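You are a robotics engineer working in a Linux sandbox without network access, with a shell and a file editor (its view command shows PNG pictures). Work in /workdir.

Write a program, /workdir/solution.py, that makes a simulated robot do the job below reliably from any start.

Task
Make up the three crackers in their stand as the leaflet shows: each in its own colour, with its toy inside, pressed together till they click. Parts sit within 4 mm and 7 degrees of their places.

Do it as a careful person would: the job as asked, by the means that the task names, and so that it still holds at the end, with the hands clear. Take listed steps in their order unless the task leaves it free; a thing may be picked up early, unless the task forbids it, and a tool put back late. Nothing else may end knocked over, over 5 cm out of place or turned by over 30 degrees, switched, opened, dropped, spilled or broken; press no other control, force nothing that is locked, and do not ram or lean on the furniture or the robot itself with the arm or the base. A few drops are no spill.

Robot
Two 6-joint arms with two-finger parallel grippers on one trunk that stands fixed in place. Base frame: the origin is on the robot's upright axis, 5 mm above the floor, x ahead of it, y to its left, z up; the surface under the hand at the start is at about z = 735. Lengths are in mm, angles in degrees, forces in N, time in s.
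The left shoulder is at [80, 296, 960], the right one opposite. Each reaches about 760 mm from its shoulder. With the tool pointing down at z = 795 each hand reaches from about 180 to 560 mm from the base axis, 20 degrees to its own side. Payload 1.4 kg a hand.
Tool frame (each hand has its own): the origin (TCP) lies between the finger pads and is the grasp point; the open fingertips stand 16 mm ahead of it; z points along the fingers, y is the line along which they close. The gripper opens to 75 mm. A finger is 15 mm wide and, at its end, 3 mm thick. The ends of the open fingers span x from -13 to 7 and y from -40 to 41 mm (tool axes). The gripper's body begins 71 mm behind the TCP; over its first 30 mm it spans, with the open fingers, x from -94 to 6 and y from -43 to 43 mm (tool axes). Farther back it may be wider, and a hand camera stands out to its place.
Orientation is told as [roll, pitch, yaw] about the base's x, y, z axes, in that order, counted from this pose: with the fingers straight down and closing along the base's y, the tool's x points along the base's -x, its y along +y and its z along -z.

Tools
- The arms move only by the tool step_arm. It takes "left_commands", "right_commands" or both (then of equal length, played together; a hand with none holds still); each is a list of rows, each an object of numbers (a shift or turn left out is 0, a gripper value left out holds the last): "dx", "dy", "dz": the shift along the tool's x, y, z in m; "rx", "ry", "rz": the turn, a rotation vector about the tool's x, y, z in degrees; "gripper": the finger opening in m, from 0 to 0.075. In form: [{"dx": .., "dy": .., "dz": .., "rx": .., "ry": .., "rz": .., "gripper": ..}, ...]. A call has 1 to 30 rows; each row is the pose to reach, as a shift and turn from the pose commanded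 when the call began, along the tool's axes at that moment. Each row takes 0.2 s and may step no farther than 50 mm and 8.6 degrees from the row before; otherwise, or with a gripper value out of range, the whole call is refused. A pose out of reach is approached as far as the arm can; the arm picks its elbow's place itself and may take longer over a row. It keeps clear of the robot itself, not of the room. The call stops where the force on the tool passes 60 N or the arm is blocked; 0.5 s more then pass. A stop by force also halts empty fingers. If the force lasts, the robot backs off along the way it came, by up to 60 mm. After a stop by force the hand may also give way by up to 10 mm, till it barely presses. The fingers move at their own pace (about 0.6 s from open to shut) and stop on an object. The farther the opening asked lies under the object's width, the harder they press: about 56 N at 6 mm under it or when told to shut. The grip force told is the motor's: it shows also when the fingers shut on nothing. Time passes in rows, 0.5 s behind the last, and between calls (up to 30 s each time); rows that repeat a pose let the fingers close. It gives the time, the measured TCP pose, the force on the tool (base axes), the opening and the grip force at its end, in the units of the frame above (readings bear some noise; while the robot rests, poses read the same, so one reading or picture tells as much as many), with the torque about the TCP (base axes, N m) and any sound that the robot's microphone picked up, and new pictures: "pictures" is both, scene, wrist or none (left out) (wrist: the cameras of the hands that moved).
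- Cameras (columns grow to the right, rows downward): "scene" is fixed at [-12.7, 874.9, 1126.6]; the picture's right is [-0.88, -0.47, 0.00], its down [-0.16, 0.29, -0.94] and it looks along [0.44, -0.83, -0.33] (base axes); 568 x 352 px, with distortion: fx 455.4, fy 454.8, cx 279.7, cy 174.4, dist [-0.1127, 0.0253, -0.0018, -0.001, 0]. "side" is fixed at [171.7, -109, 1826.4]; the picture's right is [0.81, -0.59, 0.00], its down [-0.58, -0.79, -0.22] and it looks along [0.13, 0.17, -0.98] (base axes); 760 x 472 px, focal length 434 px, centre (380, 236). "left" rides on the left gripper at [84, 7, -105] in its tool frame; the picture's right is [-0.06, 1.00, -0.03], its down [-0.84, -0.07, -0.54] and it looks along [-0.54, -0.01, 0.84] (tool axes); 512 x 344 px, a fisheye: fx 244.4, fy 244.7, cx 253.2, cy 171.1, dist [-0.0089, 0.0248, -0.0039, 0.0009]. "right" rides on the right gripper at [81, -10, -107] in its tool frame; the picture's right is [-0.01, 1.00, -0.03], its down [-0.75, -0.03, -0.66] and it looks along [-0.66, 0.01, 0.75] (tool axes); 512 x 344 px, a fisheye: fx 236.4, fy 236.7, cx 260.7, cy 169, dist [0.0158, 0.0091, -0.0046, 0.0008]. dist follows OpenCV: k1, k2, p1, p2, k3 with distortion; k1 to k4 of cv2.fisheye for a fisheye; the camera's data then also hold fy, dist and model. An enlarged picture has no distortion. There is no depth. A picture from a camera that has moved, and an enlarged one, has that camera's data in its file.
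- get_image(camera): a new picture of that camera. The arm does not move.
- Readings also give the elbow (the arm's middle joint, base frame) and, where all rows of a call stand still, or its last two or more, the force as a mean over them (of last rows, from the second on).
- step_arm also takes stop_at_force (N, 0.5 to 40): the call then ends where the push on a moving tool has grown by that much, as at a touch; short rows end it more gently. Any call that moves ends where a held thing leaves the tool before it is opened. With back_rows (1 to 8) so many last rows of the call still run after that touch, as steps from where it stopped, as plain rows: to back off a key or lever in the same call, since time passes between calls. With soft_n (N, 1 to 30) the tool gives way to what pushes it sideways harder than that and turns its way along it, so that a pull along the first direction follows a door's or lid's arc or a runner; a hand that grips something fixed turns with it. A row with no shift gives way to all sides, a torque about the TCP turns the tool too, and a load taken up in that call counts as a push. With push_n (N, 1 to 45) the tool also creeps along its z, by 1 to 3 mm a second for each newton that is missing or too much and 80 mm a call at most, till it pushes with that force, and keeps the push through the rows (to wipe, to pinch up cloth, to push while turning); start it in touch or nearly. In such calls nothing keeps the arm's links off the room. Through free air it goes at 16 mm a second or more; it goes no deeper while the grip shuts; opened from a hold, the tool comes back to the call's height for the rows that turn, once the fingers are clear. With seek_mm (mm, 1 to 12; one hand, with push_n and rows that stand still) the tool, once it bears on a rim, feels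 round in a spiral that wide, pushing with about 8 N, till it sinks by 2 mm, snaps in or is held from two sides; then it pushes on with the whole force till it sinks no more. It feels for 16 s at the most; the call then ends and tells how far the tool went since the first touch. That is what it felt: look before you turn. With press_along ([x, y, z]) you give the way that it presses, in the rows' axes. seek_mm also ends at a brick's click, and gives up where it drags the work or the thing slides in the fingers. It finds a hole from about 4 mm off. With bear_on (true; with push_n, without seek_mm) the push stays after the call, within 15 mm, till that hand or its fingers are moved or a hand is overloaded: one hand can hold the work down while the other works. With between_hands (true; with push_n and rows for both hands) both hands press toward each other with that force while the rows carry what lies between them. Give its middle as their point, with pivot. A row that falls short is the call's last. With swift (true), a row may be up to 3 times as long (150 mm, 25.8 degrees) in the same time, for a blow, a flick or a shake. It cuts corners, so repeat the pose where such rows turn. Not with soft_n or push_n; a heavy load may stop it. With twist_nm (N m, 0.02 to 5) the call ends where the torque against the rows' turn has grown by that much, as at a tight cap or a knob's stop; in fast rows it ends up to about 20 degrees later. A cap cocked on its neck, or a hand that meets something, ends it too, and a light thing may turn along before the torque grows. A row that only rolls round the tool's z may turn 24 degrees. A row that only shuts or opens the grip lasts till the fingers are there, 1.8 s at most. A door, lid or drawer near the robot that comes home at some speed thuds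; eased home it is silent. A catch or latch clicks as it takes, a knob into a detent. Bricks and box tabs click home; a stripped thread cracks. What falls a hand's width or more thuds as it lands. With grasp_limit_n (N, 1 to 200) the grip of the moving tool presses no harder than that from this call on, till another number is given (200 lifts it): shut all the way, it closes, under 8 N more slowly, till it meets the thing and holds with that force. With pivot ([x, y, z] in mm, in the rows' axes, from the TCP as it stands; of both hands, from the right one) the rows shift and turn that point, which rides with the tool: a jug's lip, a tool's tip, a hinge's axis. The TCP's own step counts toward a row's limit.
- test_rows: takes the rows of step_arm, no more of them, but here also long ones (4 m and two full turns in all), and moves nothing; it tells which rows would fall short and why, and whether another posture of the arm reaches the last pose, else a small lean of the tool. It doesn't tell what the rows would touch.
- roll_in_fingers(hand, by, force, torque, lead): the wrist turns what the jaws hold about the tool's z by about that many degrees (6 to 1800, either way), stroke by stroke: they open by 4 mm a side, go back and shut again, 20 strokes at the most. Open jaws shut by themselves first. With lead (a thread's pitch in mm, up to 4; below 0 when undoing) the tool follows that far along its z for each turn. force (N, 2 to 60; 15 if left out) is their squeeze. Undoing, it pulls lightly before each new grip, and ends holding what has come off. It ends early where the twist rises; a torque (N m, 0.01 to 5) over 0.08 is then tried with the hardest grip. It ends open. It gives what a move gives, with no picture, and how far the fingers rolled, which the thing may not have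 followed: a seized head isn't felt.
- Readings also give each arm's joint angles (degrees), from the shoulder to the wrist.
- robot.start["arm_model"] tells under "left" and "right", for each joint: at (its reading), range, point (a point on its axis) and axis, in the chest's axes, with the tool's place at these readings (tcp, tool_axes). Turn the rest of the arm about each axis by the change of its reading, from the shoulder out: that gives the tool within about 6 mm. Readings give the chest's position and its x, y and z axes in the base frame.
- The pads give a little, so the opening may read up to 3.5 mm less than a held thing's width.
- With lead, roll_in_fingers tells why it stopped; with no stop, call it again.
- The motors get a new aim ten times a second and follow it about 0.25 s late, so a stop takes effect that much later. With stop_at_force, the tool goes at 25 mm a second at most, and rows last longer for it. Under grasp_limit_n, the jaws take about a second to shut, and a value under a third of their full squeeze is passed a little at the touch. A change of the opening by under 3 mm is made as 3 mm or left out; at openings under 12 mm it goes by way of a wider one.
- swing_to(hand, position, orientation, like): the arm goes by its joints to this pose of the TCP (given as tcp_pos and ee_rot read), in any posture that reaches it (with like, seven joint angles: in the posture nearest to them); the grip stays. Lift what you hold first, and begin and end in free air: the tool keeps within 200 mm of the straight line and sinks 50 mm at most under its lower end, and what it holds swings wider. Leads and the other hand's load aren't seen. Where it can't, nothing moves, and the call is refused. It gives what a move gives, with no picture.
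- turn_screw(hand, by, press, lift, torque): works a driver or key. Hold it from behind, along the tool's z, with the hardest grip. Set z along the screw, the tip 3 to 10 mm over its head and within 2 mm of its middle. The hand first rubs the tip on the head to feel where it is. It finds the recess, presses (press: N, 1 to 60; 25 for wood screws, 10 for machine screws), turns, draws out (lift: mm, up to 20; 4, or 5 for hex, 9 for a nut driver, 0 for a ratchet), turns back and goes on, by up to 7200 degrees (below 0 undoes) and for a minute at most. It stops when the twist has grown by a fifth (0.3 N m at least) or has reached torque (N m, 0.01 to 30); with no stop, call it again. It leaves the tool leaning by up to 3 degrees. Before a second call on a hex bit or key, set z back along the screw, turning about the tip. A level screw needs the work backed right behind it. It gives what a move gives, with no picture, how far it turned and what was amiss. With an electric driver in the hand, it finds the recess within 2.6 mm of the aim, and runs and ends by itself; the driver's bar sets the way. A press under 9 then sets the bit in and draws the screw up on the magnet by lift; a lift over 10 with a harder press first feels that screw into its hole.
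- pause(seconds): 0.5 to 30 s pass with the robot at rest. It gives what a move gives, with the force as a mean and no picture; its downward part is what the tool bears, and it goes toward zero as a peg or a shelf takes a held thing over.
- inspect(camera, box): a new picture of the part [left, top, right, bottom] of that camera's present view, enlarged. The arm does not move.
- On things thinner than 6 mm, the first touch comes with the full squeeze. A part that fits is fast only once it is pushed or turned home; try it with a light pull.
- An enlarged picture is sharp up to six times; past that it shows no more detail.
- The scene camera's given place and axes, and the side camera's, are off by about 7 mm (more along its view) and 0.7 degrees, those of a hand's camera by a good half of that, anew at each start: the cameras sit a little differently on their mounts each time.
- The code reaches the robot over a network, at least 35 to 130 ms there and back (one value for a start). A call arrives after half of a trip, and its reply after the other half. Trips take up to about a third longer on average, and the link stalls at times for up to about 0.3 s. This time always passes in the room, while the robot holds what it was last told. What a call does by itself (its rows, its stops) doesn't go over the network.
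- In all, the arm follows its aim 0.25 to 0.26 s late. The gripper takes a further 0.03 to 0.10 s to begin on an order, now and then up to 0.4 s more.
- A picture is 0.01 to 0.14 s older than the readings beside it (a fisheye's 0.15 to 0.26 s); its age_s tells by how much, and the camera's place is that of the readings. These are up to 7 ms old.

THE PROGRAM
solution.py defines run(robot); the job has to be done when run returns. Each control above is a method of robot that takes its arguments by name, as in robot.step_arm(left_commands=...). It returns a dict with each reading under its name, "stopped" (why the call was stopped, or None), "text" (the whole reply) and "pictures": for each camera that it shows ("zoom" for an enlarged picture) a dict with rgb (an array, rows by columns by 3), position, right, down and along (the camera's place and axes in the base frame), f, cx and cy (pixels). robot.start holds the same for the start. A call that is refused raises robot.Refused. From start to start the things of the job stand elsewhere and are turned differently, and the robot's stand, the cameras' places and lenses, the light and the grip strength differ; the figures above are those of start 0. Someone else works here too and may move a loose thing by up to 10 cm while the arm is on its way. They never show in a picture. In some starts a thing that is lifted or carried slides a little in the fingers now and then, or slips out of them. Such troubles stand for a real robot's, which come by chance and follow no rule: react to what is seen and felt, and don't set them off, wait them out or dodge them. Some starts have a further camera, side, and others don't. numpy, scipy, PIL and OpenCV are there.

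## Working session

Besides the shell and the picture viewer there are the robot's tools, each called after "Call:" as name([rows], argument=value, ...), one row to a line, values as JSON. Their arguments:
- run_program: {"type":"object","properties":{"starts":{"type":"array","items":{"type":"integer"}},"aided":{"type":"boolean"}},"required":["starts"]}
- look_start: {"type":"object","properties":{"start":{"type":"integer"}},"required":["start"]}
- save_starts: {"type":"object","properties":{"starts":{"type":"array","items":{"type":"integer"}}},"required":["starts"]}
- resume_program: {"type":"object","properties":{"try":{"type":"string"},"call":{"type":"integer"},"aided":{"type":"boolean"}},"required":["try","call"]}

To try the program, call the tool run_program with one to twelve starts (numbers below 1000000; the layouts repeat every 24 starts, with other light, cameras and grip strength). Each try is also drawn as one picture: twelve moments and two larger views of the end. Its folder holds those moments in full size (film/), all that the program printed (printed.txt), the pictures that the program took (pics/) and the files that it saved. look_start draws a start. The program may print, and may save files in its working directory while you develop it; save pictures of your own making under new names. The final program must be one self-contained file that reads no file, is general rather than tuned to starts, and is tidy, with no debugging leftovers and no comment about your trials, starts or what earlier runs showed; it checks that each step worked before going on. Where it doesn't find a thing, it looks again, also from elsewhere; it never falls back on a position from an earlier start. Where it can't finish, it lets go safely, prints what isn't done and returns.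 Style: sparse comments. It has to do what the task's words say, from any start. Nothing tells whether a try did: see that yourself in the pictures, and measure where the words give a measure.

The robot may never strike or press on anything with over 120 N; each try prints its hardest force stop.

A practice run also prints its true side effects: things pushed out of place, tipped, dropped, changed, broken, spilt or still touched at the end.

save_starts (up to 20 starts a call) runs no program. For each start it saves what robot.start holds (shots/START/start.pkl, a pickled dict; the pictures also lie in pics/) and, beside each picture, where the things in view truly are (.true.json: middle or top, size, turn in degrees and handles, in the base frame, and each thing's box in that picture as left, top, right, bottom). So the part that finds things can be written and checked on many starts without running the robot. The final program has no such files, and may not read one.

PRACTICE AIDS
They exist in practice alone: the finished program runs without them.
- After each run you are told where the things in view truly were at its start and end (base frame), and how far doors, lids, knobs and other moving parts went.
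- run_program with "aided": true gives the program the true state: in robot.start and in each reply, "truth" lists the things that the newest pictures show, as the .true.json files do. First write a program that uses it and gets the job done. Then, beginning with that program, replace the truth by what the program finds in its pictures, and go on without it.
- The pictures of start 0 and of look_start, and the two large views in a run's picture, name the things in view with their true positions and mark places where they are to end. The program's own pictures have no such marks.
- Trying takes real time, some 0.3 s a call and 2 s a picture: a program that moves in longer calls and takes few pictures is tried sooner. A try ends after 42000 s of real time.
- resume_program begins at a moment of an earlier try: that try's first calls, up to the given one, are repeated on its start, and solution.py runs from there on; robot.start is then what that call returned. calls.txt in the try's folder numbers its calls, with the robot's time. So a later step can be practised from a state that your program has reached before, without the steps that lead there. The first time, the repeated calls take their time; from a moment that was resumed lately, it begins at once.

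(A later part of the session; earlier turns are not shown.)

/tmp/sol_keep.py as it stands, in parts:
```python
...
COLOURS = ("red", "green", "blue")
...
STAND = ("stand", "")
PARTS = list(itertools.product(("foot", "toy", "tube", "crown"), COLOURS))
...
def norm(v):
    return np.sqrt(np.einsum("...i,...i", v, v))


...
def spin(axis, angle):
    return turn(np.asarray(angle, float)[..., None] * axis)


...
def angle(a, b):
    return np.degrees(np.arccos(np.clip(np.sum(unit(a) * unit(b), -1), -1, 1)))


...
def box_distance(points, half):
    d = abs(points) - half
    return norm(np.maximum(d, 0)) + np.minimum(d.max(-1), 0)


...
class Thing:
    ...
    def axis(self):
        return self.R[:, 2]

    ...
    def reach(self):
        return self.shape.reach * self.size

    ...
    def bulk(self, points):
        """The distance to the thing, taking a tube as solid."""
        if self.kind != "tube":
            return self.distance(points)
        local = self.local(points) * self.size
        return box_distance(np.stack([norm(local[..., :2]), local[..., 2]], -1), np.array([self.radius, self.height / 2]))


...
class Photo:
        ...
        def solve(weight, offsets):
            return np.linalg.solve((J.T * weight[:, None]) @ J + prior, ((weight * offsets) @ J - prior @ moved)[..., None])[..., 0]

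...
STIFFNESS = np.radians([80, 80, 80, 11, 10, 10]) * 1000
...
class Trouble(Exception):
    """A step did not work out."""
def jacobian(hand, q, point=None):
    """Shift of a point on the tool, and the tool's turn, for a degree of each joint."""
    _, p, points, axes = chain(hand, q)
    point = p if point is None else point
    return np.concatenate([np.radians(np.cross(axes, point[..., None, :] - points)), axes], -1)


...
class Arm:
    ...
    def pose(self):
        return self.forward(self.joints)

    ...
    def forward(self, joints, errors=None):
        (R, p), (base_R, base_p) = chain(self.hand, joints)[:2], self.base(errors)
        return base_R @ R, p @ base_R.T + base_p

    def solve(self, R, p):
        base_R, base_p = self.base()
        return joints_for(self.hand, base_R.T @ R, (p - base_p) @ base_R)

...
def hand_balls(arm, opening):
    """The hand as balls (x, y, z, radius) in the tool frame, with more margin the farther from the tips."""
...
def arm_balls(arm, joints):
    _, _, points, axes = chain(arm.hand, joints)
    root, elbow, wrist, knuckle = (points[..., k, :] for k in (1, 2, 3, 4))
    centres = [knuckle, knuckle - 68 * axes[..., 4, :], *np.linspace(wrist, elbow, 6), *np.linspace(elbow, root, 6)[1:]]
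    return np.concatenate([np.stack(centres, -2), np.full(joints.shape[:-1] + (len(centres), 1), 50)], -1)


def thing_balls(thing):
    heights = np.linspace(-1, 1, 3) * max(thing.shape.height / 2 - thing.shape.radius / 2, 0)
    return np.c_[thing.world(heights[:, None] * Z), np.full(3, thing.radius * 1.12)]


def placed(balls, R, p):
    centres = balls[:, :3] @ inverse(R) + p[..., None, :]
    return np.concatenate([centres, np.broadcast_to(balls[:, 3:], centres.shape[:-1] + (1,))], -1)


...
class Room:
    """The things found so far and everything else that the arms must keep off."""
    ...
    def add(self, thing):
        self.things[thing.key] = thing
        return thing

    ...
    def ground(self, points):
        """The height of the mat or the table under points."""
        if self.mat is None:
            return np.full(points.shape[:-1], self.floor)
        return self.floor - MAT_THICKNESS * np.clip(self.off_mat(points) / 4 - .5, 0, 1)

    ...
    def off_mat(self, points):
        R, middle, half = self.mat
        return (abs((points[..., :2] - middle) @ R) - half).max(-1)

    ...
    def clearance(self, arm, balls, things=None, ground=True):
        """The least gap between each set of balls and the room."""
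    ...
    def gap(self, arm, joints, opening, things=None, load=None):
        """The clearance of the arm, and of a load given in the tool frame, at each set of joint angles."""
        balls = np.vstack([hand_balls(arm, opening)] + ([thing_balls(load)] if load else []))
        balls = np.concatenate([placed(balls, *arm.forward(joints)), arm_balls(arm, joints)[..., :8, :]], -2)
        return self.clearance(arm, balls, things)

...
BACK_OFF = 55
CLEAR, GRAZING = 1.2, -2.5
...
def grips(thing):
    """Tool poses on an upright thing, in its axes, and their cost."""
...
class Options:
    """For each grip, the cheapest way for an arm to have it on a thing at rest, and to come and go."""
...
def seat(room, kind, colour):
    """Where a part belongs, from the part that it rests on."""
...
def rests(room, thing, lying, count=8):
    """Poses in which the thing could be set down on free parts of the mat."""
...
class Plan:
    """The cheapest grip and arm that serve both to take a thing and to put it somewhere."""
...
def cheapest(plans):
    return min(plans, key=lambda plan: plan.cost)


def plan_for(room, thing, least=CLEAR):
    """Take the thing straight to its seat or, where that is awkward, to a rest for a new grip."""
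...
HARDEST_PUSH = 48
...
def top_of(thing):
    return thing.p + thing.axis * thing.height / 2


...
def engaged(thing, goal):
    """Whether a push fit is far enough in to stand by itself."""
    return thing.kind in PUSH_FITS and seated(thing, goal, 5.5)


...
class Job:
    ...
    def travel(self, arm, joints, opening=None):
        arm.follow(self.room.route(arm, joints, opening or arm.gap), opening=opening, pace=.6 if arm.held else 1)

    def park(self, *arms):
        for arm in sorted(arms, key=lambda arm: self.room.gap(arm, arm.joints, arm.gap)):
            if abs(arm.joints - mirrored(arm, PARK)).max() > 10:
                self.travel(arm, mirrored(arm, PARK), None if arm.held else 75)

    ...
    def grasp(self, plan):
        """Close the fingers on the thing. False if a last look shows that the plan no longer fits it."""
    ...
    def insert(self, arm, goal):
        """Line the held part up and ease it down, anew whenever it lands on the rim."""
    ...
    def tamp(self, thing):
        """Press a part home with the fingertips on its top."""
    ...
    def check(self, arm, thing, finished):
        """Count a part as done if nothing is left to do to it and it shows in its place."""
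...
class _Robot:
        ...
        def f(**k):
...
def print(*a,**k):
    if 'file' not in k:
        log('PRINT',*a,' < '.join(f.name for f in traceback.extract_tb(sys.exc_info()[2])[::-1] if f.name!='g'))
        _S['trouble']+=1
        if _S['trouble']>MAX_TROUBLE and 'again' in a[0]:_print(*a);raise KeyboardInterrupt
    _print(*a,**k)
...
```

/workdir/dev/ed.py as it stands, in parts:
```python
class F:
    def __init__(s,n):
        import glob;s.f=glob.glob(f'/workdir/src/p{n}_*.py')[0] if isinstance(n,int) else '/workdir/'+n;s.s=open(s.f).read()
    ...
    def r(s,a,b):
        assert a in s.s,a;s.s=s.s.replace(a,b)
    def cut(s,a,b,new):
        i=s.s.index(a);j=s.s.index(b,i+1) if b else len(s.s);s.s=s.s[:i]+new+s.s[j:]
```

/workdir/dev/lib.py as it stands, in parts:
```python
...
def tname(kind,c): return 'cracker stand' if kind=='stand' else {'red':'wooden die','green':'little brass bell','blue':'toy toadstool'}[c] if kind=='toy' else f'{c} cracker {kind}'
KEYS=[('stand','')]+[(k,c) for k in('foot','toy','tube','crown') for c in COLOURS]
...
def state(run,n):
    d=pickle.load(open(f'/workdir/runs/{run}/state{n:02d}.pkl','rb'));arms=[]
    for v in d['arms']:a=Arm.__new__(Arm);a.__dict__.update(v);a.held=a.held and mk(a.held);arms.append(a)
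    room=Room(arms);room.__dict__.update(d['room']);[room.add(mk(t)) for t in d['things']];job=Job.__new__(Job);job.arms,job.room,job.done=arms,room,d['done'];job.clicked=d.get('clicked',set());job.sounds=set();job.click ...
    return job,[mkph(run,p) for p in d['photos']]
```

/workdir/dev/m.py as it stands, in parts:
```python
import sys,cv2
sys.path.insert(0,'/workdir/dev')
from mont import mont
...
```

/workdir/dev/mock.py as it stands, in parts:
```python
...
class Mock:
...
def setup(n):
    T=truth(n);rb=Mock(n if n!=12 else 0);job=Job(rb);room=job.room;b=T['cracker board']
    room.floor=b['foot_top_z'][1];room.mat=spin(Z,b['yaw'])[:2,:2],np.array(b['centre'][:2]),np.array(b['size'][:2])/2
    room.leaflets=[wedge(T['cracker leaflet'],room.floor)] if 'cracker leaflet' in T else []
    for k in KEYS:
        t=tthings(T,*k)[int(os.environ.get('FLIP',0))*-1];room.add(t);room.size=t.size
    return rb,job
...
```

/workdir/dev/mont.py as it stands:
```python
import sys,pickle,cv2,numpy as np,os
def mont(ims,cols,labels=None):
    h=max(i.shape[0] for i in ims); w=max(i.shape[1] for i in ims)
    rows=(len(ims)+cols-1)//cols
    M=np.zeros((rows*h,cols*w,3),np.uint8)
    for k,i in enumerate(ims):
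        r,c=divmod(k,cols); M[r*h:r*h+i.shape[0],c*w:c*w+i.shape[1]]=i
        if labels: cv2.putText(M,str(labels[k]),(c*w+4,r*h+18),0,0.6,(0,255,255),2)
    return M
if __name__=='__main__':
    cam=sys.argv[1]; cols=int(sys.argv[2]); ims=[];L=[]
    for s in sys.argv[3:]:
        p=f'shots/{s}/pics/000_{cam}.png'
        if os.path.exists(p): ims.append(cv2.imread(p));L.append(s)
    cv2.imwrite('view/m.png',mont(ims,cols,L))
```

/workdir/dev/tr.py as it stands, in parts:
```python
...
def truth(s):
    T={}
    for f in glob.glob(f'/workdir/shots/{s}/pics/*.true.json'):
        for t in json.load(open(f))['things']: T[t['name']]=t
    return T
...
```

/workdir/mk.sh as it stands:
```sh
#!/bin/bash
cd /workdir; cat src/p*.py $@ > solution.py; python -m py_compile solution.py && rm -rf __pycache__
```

```bash
cd /workdir/dev && grep -n -i "toadstool" ../src/p1_geom.py; sed -n '/^def shape_of/,/^class Thing/p' ../src/p1_geom.py; cat tr.py ed.py; python - <<'E'
import sys;sys.path.insert(0,'/workdir/dev')
from lib import *
import tr
for n in list(range(100,120)):
    T=tr.truth(n);print(n,[ (tname(*k).replace(' cracker',''),T[tname(*k)]['tilt']) for k in KEYS if tname(*k) in T and abs(T[tname(*k)]['tilt']-(90 if k[0] in('tube','crown') else 0))>12],'missing',[k for k in KEYS if tname(*k) not in T], 'cracker leaflet' in T)
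E
```

```text
17:TOYS = {"red": "die", "green": "bell", "blue": "toadstool"}
399:        return {"toadstool": 76, "bell": 100}.get(str(self), 90)
def shape_of(kind, colour):
    if kind == "stand":
        return Stand()
    c = COLOURS.index(colour)
    if kind == "foot":
        return Turned([(0, 0, c), (21.1, 0, c), (22.5, 1.2, c), (22.5, 19.6, c), (10.5, 37, SHADED), (11.7, 39.1, SHADED),
                       (10.4, 41.3, c), (22.4, 51.1, c), (22.4, 56.2, c), (20.2, 56.2, WOOD), (20.2, 63, WOOD),
                       (18.7, 66, WOOD), (0, 66)])
    if kind == "crown":
        return Turned([(0, 0, WOOD), (18.7, 0, WOOD), (20.2, 3, WOOD), (20.2, 9.8, c), (22.4, 9.8, c), (22.4, 14.9, c),
                       (10.4, 24.7, SHADED), (11.7, 26.9, SHADED), (10.5, 29, c), (22.5, 46.4, GOLD), (22.5, 64.6, c),
                       (21.1, 66, GOLD), (0, 66)])
    if kind == "tube":
        return Turned([(20.4, 0, CARD), (22.5, 0, c), (22.5, 70.8, GOLD), (22.5, 85, CARD), (20.4, 85, SHADED), (20.4, 0)])
    if TOYS[colour] == "die":
        return Die()
    if TOYS[colour] == "bell":
        return Turned([(0, 0, BRASS), (12.4, 0, BRASS), (11.6, 1.7, BRASS), (9.7, 6.7, BRASS), (9, 15.7, BRASS),
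                       (6.3, 20.3, BRASS), (2.4, 21.8, BRASS), (3.5, 25.8, BRASS), (0, 28)])
    return Turned([(0, 0, IVORY), (9, 0, IVORY), (9.5, 3.6, IVORY), (7.1, 13.4, ORANGE), (12.5, 14, ORANGE),
                   (12.5, 17.7, ORANGE), (9.1, 23.9, ORANGE), (0, 27.5)])


class Thing:
import json,glob,pickle,os
def truth(s):
    T={}
    for f in glob.glob(f'/workdir/shots/{s}/pics/*.true.json'):
        for t in json.load(open(f))['things']: T[t['name']]=t
    return T
def start(s): return pickle.load(open(f'/workdir/shots/{s}/start.pkl','rb'))
def starts(): return sorted(int(x) for x in os.listdir('/workdir/shots') if os.path.exists(f'/workdir/shots/{x}/start.pkl'))
class F:
    def __init__(s,n):
        import glob;s.f=glob.glob(f'/workdir/src/p{n}_*.py')[0] if isinstance(n,int) else '/workdir/'+n;s.s=open(s.f).read()
    def __enter__(s):return s
    def __exit__(s,e,*a):
        if not e:open(s.f,'w').write(s.s)
    def r(s,a,b):
        assert a in s.s,a;s.s=s.s.replace(a,b)
    def cut(s,a,b,new):
        i=s.s.index(a);j=s.s.index(b,i+1) if b else len(s.s);s.s=s.s[:i]+new+s.s[j:]
100 [] missing [] True
101 [] missing [] False
102 [] missing [] False
103 [] missing [] False
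104 [('red foot', 51)] missing [] False
105 [('toy toadstool', 76)] missing [] False
106 [] missing [] True
107 [] missing [] False
108 [('green crown', 0)] missing [] True
109 [('red crown', 77)] missing [] True
110 [('red crown', 76)] missing [] False
111 [] missing [] True
112 [] missing [] True
113 [] missing [] False
114 [] missing [] False
115 [] missing [] True
116 [] missing [] True
117 [] missing [] True
118 [] missing [] False
119 [('toy toadstool', 76)] missing [] False
```

```bash
cd /workdir/dev && cat > /tmp/e.py <<'E'
import sys;sys.path.insert(0,'/workdir/dev')
from ed import F
with F(1) as f: f.r("import contextlib\n","import contextlib\nimport copy\n")
with F(5) as f:
    f.r("gaps = box_distance(points - [0, 0, 450], np.array([140, 400, 450]))","gaps = box_distance(points, TRUNK) - 32")
    f.r("PLUG = 9.8\n","PLUG = 9.8\nTRUNK = np.array([140, 400, 885])\n")
    f.cut("        balls = np.vstack([hand_balls(arm, opening)] + ([thing","\n    def viewpoint","""        hand = placed(np.vstack([hand_balls(arm, opening)] + ([thing_balls(load)] if load else [])), *arm.forward(joints))
        forearm, upper_arm = np.split(arm_balls(arm, joints), [8], -2)
        gaps = self.clearance(arm, np.concatenate([hand, forearm], -2), things)
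        for ball in np.moveaxis(upper_arm, -2, 0)[1:, ..., None, :]:
            gaps = np.minimum(gaps, (norm(hand[..., :3] - ball[..., :3]) - hand[..., 3] - ball[..., 3]).min(-1))
        return gaps
""")
with F(7) as f:
    f.r('"toadstool": {15.5: 0}}','"toadstool": {15.5: 0, 5: 6}}')
    f.r("depths = {9: 0} if toy","depths = {9: 0, 12: 8} if toy")
    f.cut("def plan_aside",None,'''def hemmed_in(room, thing):
    """Whether the growing crackers could come to bar the way to a thing."""
    if room.things[STAND].bulk(thing.p[None])[0] > 200:
        return False
    future = copy.copy(room)
    future.things = {STAND: room.things[STAND]}
    for key in PARTS[:PARTS.index((thing.kind, COLOURS[-1])) + 1]:
        future.add(seat(future, *key))
    return all(Options(future, arm, thing, *grips(thing)[:2]).cost.min() > 12 for arm in room.arms)


def plan_aside(room, thing):
    """Take a thing to a free place at which it stays within reach."""
    grip_R, grip_p, cost = grips(thing)
    takes = [Options(room, arm, thing, grip_R, grip_p) for arm in room.arms]
    plans = [Plan(takes, [Options(room, take.arm, rest, grip_R, grip_p, take.cost < 30) for take in takes], cost, False)
             for lying in (False, True) for rest in rests(room, thing, lying, 5) if norm(rest.p - thing.p) > 60]
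    plans = sorted(plans, key=lambda plan: plan.cost) + [Plan(takes, takes, np.inf)]
    return next(plan for plan in plans if np.isinf(plan.cost) or not hemmed_in(room, plan.goal))


def next_plan(room, due, loose):
    """Free any loose part that would get hemmed in; else take the easiest one that is due; else make room for that."""
    for thing in loose:
        if room.detours[thing.key] < 3 and hemmed_in(room, thing):
            plan = plan_for(room, thing) if thing in due else plan_aside(room, thing)
            if plan.cost < 30:
                return plan
    for least in CLEAR, GRAZING:
        plan = cheapest(plan_for(room, thing, least) for thing in due)
        if np.isfinite(plan.cost):
            return plan
    for wanted, other in sorted(itertools.product(due, loose), key=lambda pair: norm(pair[0].p - pair[1].p)):
        if 0 < norm(other.p - wanted.p) < 150 and room.detours[other.key] < 4:
            plan = plan_aside(room, other)
            if np.isfinite(plan.cost):
                return plan
    raise Trouble(f"neither hand can take the {due[0]}")
''')
    f.r("def __init__(self, takes, puts, grip_cost):","def __init__(self, takes, puts, grip_cost, final=True):")
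    f.r("puts[i].thing, True","puts[i].thing, final")
    f.r("plan = Plan(takes, between, cost)\n","plan = Plan(takes, between, cost, False)\n")
    f.r("                plan.final = False\n","")
    f.r("cost = cost + room.rng.random(len(cost)) * room.mishaps[thing.key]","cost = cost + 2 * room.rng.random(len(cost)) * room.mishaps[thing.key]")
with F(8) as f:
    f.cut('        things = [thing for key, thing in room.things.items() if key[0] == kind','        if self.grasp(plan):','''        loose = [thing for key, thing in room.things.items() if key not in self.done | {STAND}]
        due = [thing for thing in loose if thing.kind == kind]
        if not due:
            raise Trouble(f"a {kind} is nowhere to be seen")
        for thing in due:
            if engaged(thing, seat(room, *thing.key)):
                return self.tamp(thing)
        plan = next_plan(room, due, [thing for thing in loose if thing.p[2] - thing.stature < room.floor + 30])
''')
    f.r("""        self.travel(arm, arm.solve(plan.R, plan.p - BACK_OFF * plan.R[:, 2]), plan.opening)
""","""        room.mishaps[thing.key] += 1
        self.travel(arm, arm.solve(plan.R, plan.p - BACK_OFF * plan.R[:, 2]), plan.opening)
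""")
    f.r("""        arm.held.p[1] = 0
""","""        arm.held.p[1] = 0
        room.mishaps[thing.key] -= 1
""")
E
python /tmp/e.py; grep -n "mishaps" ../src/*.py | cut -c1-190
```

```text
../src/p5_room.py:68:        self.mishaps, self.detours = dict.fromkeys(PARTS, 0), dict.fromkeys(PARTS, 0)
../src/p7_plan.py:111:    cost = cost + 2 * room.rng.random(len(cost)) * room.mishaps[thing.key]
../src/p8_job.py:271:        room.mishaps[thing.key] += 1
../src/p8_job.py:291:        room.mishaps[thing.key] -= 1
../src/p8_job.py:377:        if seen.support < .35 and not self.room.mishaps[arm.held.key]:
../src/p8_job.py:378:            self.room.mishaps[arm.held.key] += 1
../src/p8_job.py:402:        self.room.mishaps[goal.key] += 2
../src/p8_job.py:410:        plan = Plan(choices, choices, room.rng.random(len(leans)) * room.mishaps[thing.key])
../src/p8_job.py:418:        unheard = force >= HARDEST_PUSH and room.mishaps[thing.key] > 2
../src/p8_job.py:466:            self.room.mishaps[thing.key] += 1
```

```bash
cd /workdir/dev && cat > /tmp/e.py <<'E'
import sys;sys.path.insert(0,'/workdir/dev')
from ed import F
with F(8) as f:
    f.r("self.room, self.watcher = Room(self.arms), None","self.room, self.watcher, self.doubts = Room(self.arms), None, dict.fromkeys(PARTS, 0)")
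    f.r("""not self.room.mishaps[arm.held.key]:
            self.room.mishaps[arm.held.key] += 1""","""not self.doubts[toy.key]:
            self.doubts[toy.key] += 1""")
    f.r("""        unheard = force >= HARDEST_PUSH and room.mishaps[thing.key] > 2
        self.check(arm, goal, force > self.click_force if thing.key in self.clicked else unheard)""","""        self.doubts[thing.key] += force >= HARDEST_PUSH
        self.check(arm, goal, force > self.click_force if thing.key in self.clicked else self.doubts[thing.key] > 2)""")
with F('dev/lib.py') as f: f.r("job.click_force=12","job.click_force=12;job.doubts=dict.fromkeys(PARTS,0);job.watcher=None")
with F('dev/mock.py') as f:
    f.r("def setup(n):\n","""def setup(n):
    if ':' in n:
        run,k=n.split(':');old,_=state(run,int(k));rb=Mock(0);job=Job(rb);job.done=old.done;job.room.__dict__.update({k:v for k,v in vars(old.room).items() if k!='arms'});job.park(*job.arms);return rb,job
    n=int(n)
""")
    f.r("map(int,sys.argv[1:])","sys.argv[1:]")
    f.r("{p.thing.kind[:2]}{p.cost:.0f}'+'*'*(not p.final)","{p.thing.colour[0]}{p.thing.kind[:2]}{p.cost:.0f}'+'*'*(not p.final)")
    f.r("out.append('T%.0f/%.0f'%(angle(a.pose[0][:,2],-Z),norm((jacobian(a.hand,a.joints,top_of(t))[:,2]*36*57.3/STIFFNESS)[3:])));","out[-1]+='T'*int(norm((jacobian(a.hand,a.joints,top_of(t))[:,2]*36*57.3/STIFFNESS)[3:])/10);")
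E
python /tmp/e.py; grep STEP ../runs/017_start53/log.txt | head -2; (timeout 550 python mock.py 017_start57:7 104 105 > /tmp/m1.txt 2>&1 &  timeout 550 python mock.py 017_start53:2 101 108 > /tmp/m2.txt 2>&1; wait); cat /tmp/m1.txt /tmp/m2.txt
```

```text
[76 142s] STEP state2
[135 223s] STEP state3
017_start57:7 5 cpu 52 calls 17 t 34 bcr5* neither hand can take the toadstool['step', 'next_plan']
104 12 cpu 78 calls 375 t 736 gfo4 bfo4 rfo4 gto5 bto6 rto7 btu6 gtu5 rtu9 bcr5 gcr6 rcr6
105 12 cpu 82 calls 380 t 748 rfo4 bfo4 gfo4 gto4 rto8 bto16 rtu7 btu7 gtu10 bcr5T gcr5 rcr9
017_start53:2 12 cpu 92 calls 395 t 788 rcr7* bfo4 rfo4 gfo5 gto5 bto5 rto12 gtu5 btu6 rtu13T rcr7T bcr7 gcr11T
101 12 cpu 63 calls 381 t 759 rfo4 gfo5 bfo5 gto5 bto5 rto11 gtu6 btu6 rtu7T bcr6 gcr10T rcr12T
108 12 cpu 114 calls 405 t 790 gfo4 bfo4 rfo4 gto4 bto4 rto31* rto8 gtu8 btu8 rtu16 gcr4 rcr7 bcr13* bcr5
```

```bash
cd /workdir/dev && cat > /tmp/a.py <<'E'
import sys;sys.path.insert(0,'/workdir/dev')
from lib import *
job,_=state('017_start57',11);room=job.room;t=room.things['toy','blue'];arm=job.arms[1]
print(t.p,t.p[2]-t.stature,room.off_mat(t.p),room.ground(t.p),room.clutter.query(t.p)[0],[(n@t.p-o).max() for n,o in room.leaflets])
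gR,gp,c=grips(t);goal=seat(room,*t.key)
for least in CLEAR,GRAZING,-8:
    o=Options(room,arm,t,gR,gp,least=least);print(least,np.where(np.isinf(o.cost),-1,o.cost).reshape(4,36).astype(int))
print(o.gap.reshape(4,36).astype(int))
R=rests(room,t,True,4);b=np.min([Options(room,arm,r,gR,gp).cost for r in R],0);print(np.where(np.isinf(b),-1,b).reshape(4,36).astype(int))
E
python /tmp/a.py
```

```text
[ 619.56 -308.49  752.46] 737.7570474219996 43.391612320179206 742.0689278479015 102.204531295991 [np.float64(174.89105095109053), np.float64(237.577774675655)]
1.2 [[-1 -1 -1 -1 -1 -1 -1 -1 -1 -1 -1 -1 -1 -1 -1 -1 -1 -1 -1 -1 -1 -1 -1 -1 -1 -1 -1 -1 -1 -1 -1 -1 -1 -1 -1 -1]
 [-1 -1  8  6  7  7 -1 -1 -1 -1 -1 -1 -1 -1 -1 -1 -1 -1 -1 -1 -1 -1 -1 -1 -1 -1 -1 -1 -1 -1 -1 -1 -1  7  8 -1]
 [-1 -1 -1  2  2  2 -1 -1 -1 -1 -1 -1 -1 -1 -1 -1 -1 -1 -1 -1 -1 -1 -1 -1 -1 -1 -1 -1 -1 -1 -1 -1 -1  2  3 -1]
 [-1 -1 -1  1  1  2 -1 -1 -1 -1 -1 -1 -1 -1 -1 -1 -1 -1 -1 -1 -1 -1 -1 -1 -1 -1 -1 -1 -1 -1 -1 -1 -1  2  2 -1]]
-2.5 [[-1 -1 27 25 24 24 -1 -1 -1 -1 -1 -1 -1 -1 -1 -1 -1 -1 -1 -1 -1 -1 -1 -1 -1 -1 -1 -1 -1 -1 -1 -1 -1 19 25 -1]
 [-1 -1  8  6  7  7 -1 -1 -1 -1 -1 -1 -1 -1 -1 -1 -1 -1 -1 -1 -1 -1 -1 -1 -1 -1 -1 -1 -1 -1 -1 -1 -1  7  8 -1]
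 [-1 -1 -1  2  2  2 -1 -1 -1 -1 -1 -1 -1 -1 -1 -1 -1 -1 -1 -1 -1 -1 -1 -1 -1 -1 -1 -1 -1 -1 -1 -1 -1  2  3 -1]
 [-1 -1 -1  1  1  2 -1 -1 -1 -1 -1 -1 -1 -1 -1 -1 -1 -1 -1 -1 -1 -1 -1 -1 -1 -1 -1 -1 -1 -1 -1 -1 -1  2  2 -1]]
-8 [[-1 -1 27 25 24 24 -1 -1 -1 -1 -1 -1 -1 -1 -1 -1 -1 -1 -1 -1 -1 -1 -1 -1 -1 -1 -1 -1 -1 -1 -1 -1 -1 19 25 -1]
 [-1 -1  8  6  7  7 -1 -1 -1 -1 -1 -1 -1 -1 -1 -1 -1 -1 -1 -1 -1 -1 -1 -1 -1 -1 -1 -1 -1 -1 -1 -1 -1  7  8 -1]
 [-1 -1 -1  2  2  2 -1 -1 -1 -1 -1 -1 -1 -1 -1 -1 -1 -1 -1 -1 -1 -1 -1 -1 -1 -1 -1 -1 -1 -1 -1 -1 53  2  3 -1]
 [-1 -1 -1  1  1  2 -1 -1 -1 -1 -1 -1 -1 -1 -1 -1 -1 -1 -1 -1 -1 -1 -1 -1 -1 -1 -1 -1 -1 -1 -1 -1 44  2  2 -1]]
[[-9 -9  0  0  0  0 -9 -9 -9 -9 -9 -9 -9 -9 -9 -9 -9 -9 -9 -9 -9 -9 -9 -9 -9 -9 -9 -9 -9 -9 -9 -9 -9  0  0 -9]
 [-9 -9  2  2  2  2 -9 -9 -9 -9 -9 -9 -9 -9 -9 -9 -9 -9 -9 -9 -9 -9 -9 -9 -9 -9 -9 -9 -9 -9 -9 -9 -9  2  2 -9]
 [-9 -9 -9  9  9  9 -9 -9 -9 -9 -9 -9 -9 -9 -9 -9 -9 -9 -9 -9 -9 -9 -9 -9 -9 -9 -9 -9 -9 -9 -9 -9 -5 10  6 -9]
 [-9 -9 -9 11 11 11 -9 -9 -9 -9 -9 -9 -9 -9 -9 -9 -9 -9 -9 -9 -9 -9 -9 -9 -9 -9 -9 -9 -9 -9 -9 -9 -3 11  8 -9]]
[[-1 -1 -1 -1 -1 -1 -1  4  5  3  2  2  3  3  3  3 -1 -1 -1 -1 -1 -1  4  4  3  3  2  3  3  3  3 -1 -1 -1 -1 -1]
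 [-1 -1 -1 -1 -1 -1 12  3  4  2  2  2  2  2  2  2 -1 -1 -1 -1 -1 -1  3  3  2  2  2  2  2  2  2 -1 -1 -1 -1 -1]
 [-1 -1 -1 -1 -1 -1 -1  6  6  5  4  5  6  7  7  7 -1 -1 -1 -1 -1 -1  7  7  5  4  4  5  6  7  7 -1 -1 -1 -1 -1]
 [-1 -1 -1 -1 -1 -1 -1  4  4  3  2  2  2  3  3  3 -1 -1 -1 -1 -1 -1  5  5  3  2  2  2  3  3  3 -1 -1 -1 -1 -1]]
```

```bash
cd /workdir/dev && cat > /tmp/e.py <<'E'
import sys;sys.path.insert(0,'/workdir/dev')
from ed import F
with F(7) as f:
    f.r("    poses = []\n    for _ in range(count):","    poses, tilt = [], lying * (96 if str(thing) == \"toadstool\" and thing.axis[2] < -.8 else thing.lying)\n    for _ in range(count):")
    f.r("spin(X, thing.lying * lying)","spin(X, tilt)")
E
python /tmp/e.py; (timeout 570 python mock.py 017_start57:7 100 102 103 106 107 > /tmp/m1.txt 2>&1 &  timeout 570 python mock.py 109 110 111 112 113 114 > /tmp/m2.txt 2>&1; wait); cat /tmp/m1.txt /tmp/m2.txt
```

```text
017_start57:7 12 cpu 71 calls 282 t 563 bto21* bto8 btu6 rtu8 gtu11 gcr7 bcr7T rcr10
100 12 cpu 159 calls 388 t 752 gfo4 rfo4 bfo4 gto4 bto5 rto6 btu9 gtu13* gtu5 rtu15 rcr7 bcr9T gcr9
102 12 cpu 79 calls 389 t 762 rfo4 gfo4 bfo4 bto4 gto4 rto21* rto10 gtu6 rtu9 btu9 rcr6T gcr6T bcr7
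103 12 cpu 146 calls 395 t 783 gfo4 bfo4 rfo5 bto5 gto5 rto8 gtu6 btu9 rtu13* rtu6 gcr5 bcr5 rcr8
109 12 cpu 95 calls 373 t 722 bfo4 rfo4 gfo4 gto4 bto4 rto8 btu8 gtu8 rtu7 bcr5T gcr6 rcr10
110 12 cpu 72 calls 386 t 768 gtu6* rfo4 gfo5 bfo5 gto5 bto5 rto11 gtu9 btu9 rtu13 gcr7 rcr8T bcr8
111 12 cpu 87 calls 376 t 704 rfo4 bfo4 gfo4 gto5 bto5 rto12 gtu5 btu5 rtu6 bcr9 gcr9 rcr11
112 12 cpu 94 calls 374 t 713 bfo4 gfo4 rfo4 gto4 bto5 rto7 rtu6 btu6 gtu12 rcr6 bcr7 gcr11
113 12 cpu 83 calls 387 t 759 bfo4 gfo4 rfo4 gto5 bto6 rto10 btu7 rtu7 gtu14* gtu4 gcr6 rcr7 bcr7
114 12 cpu 109 calls 418 t 823 bfo4 rfo4 gfo5 gto4 bto5 rto18* rto11 rtu5T btu6T gtu13* gtu5T rcr6TT bcr13T gcr18* gcr5TT
```

```bash
cd /workdir && ./mk.sh dev/wrap.py; pgrep -fa mock
```

```text
(no output)
```

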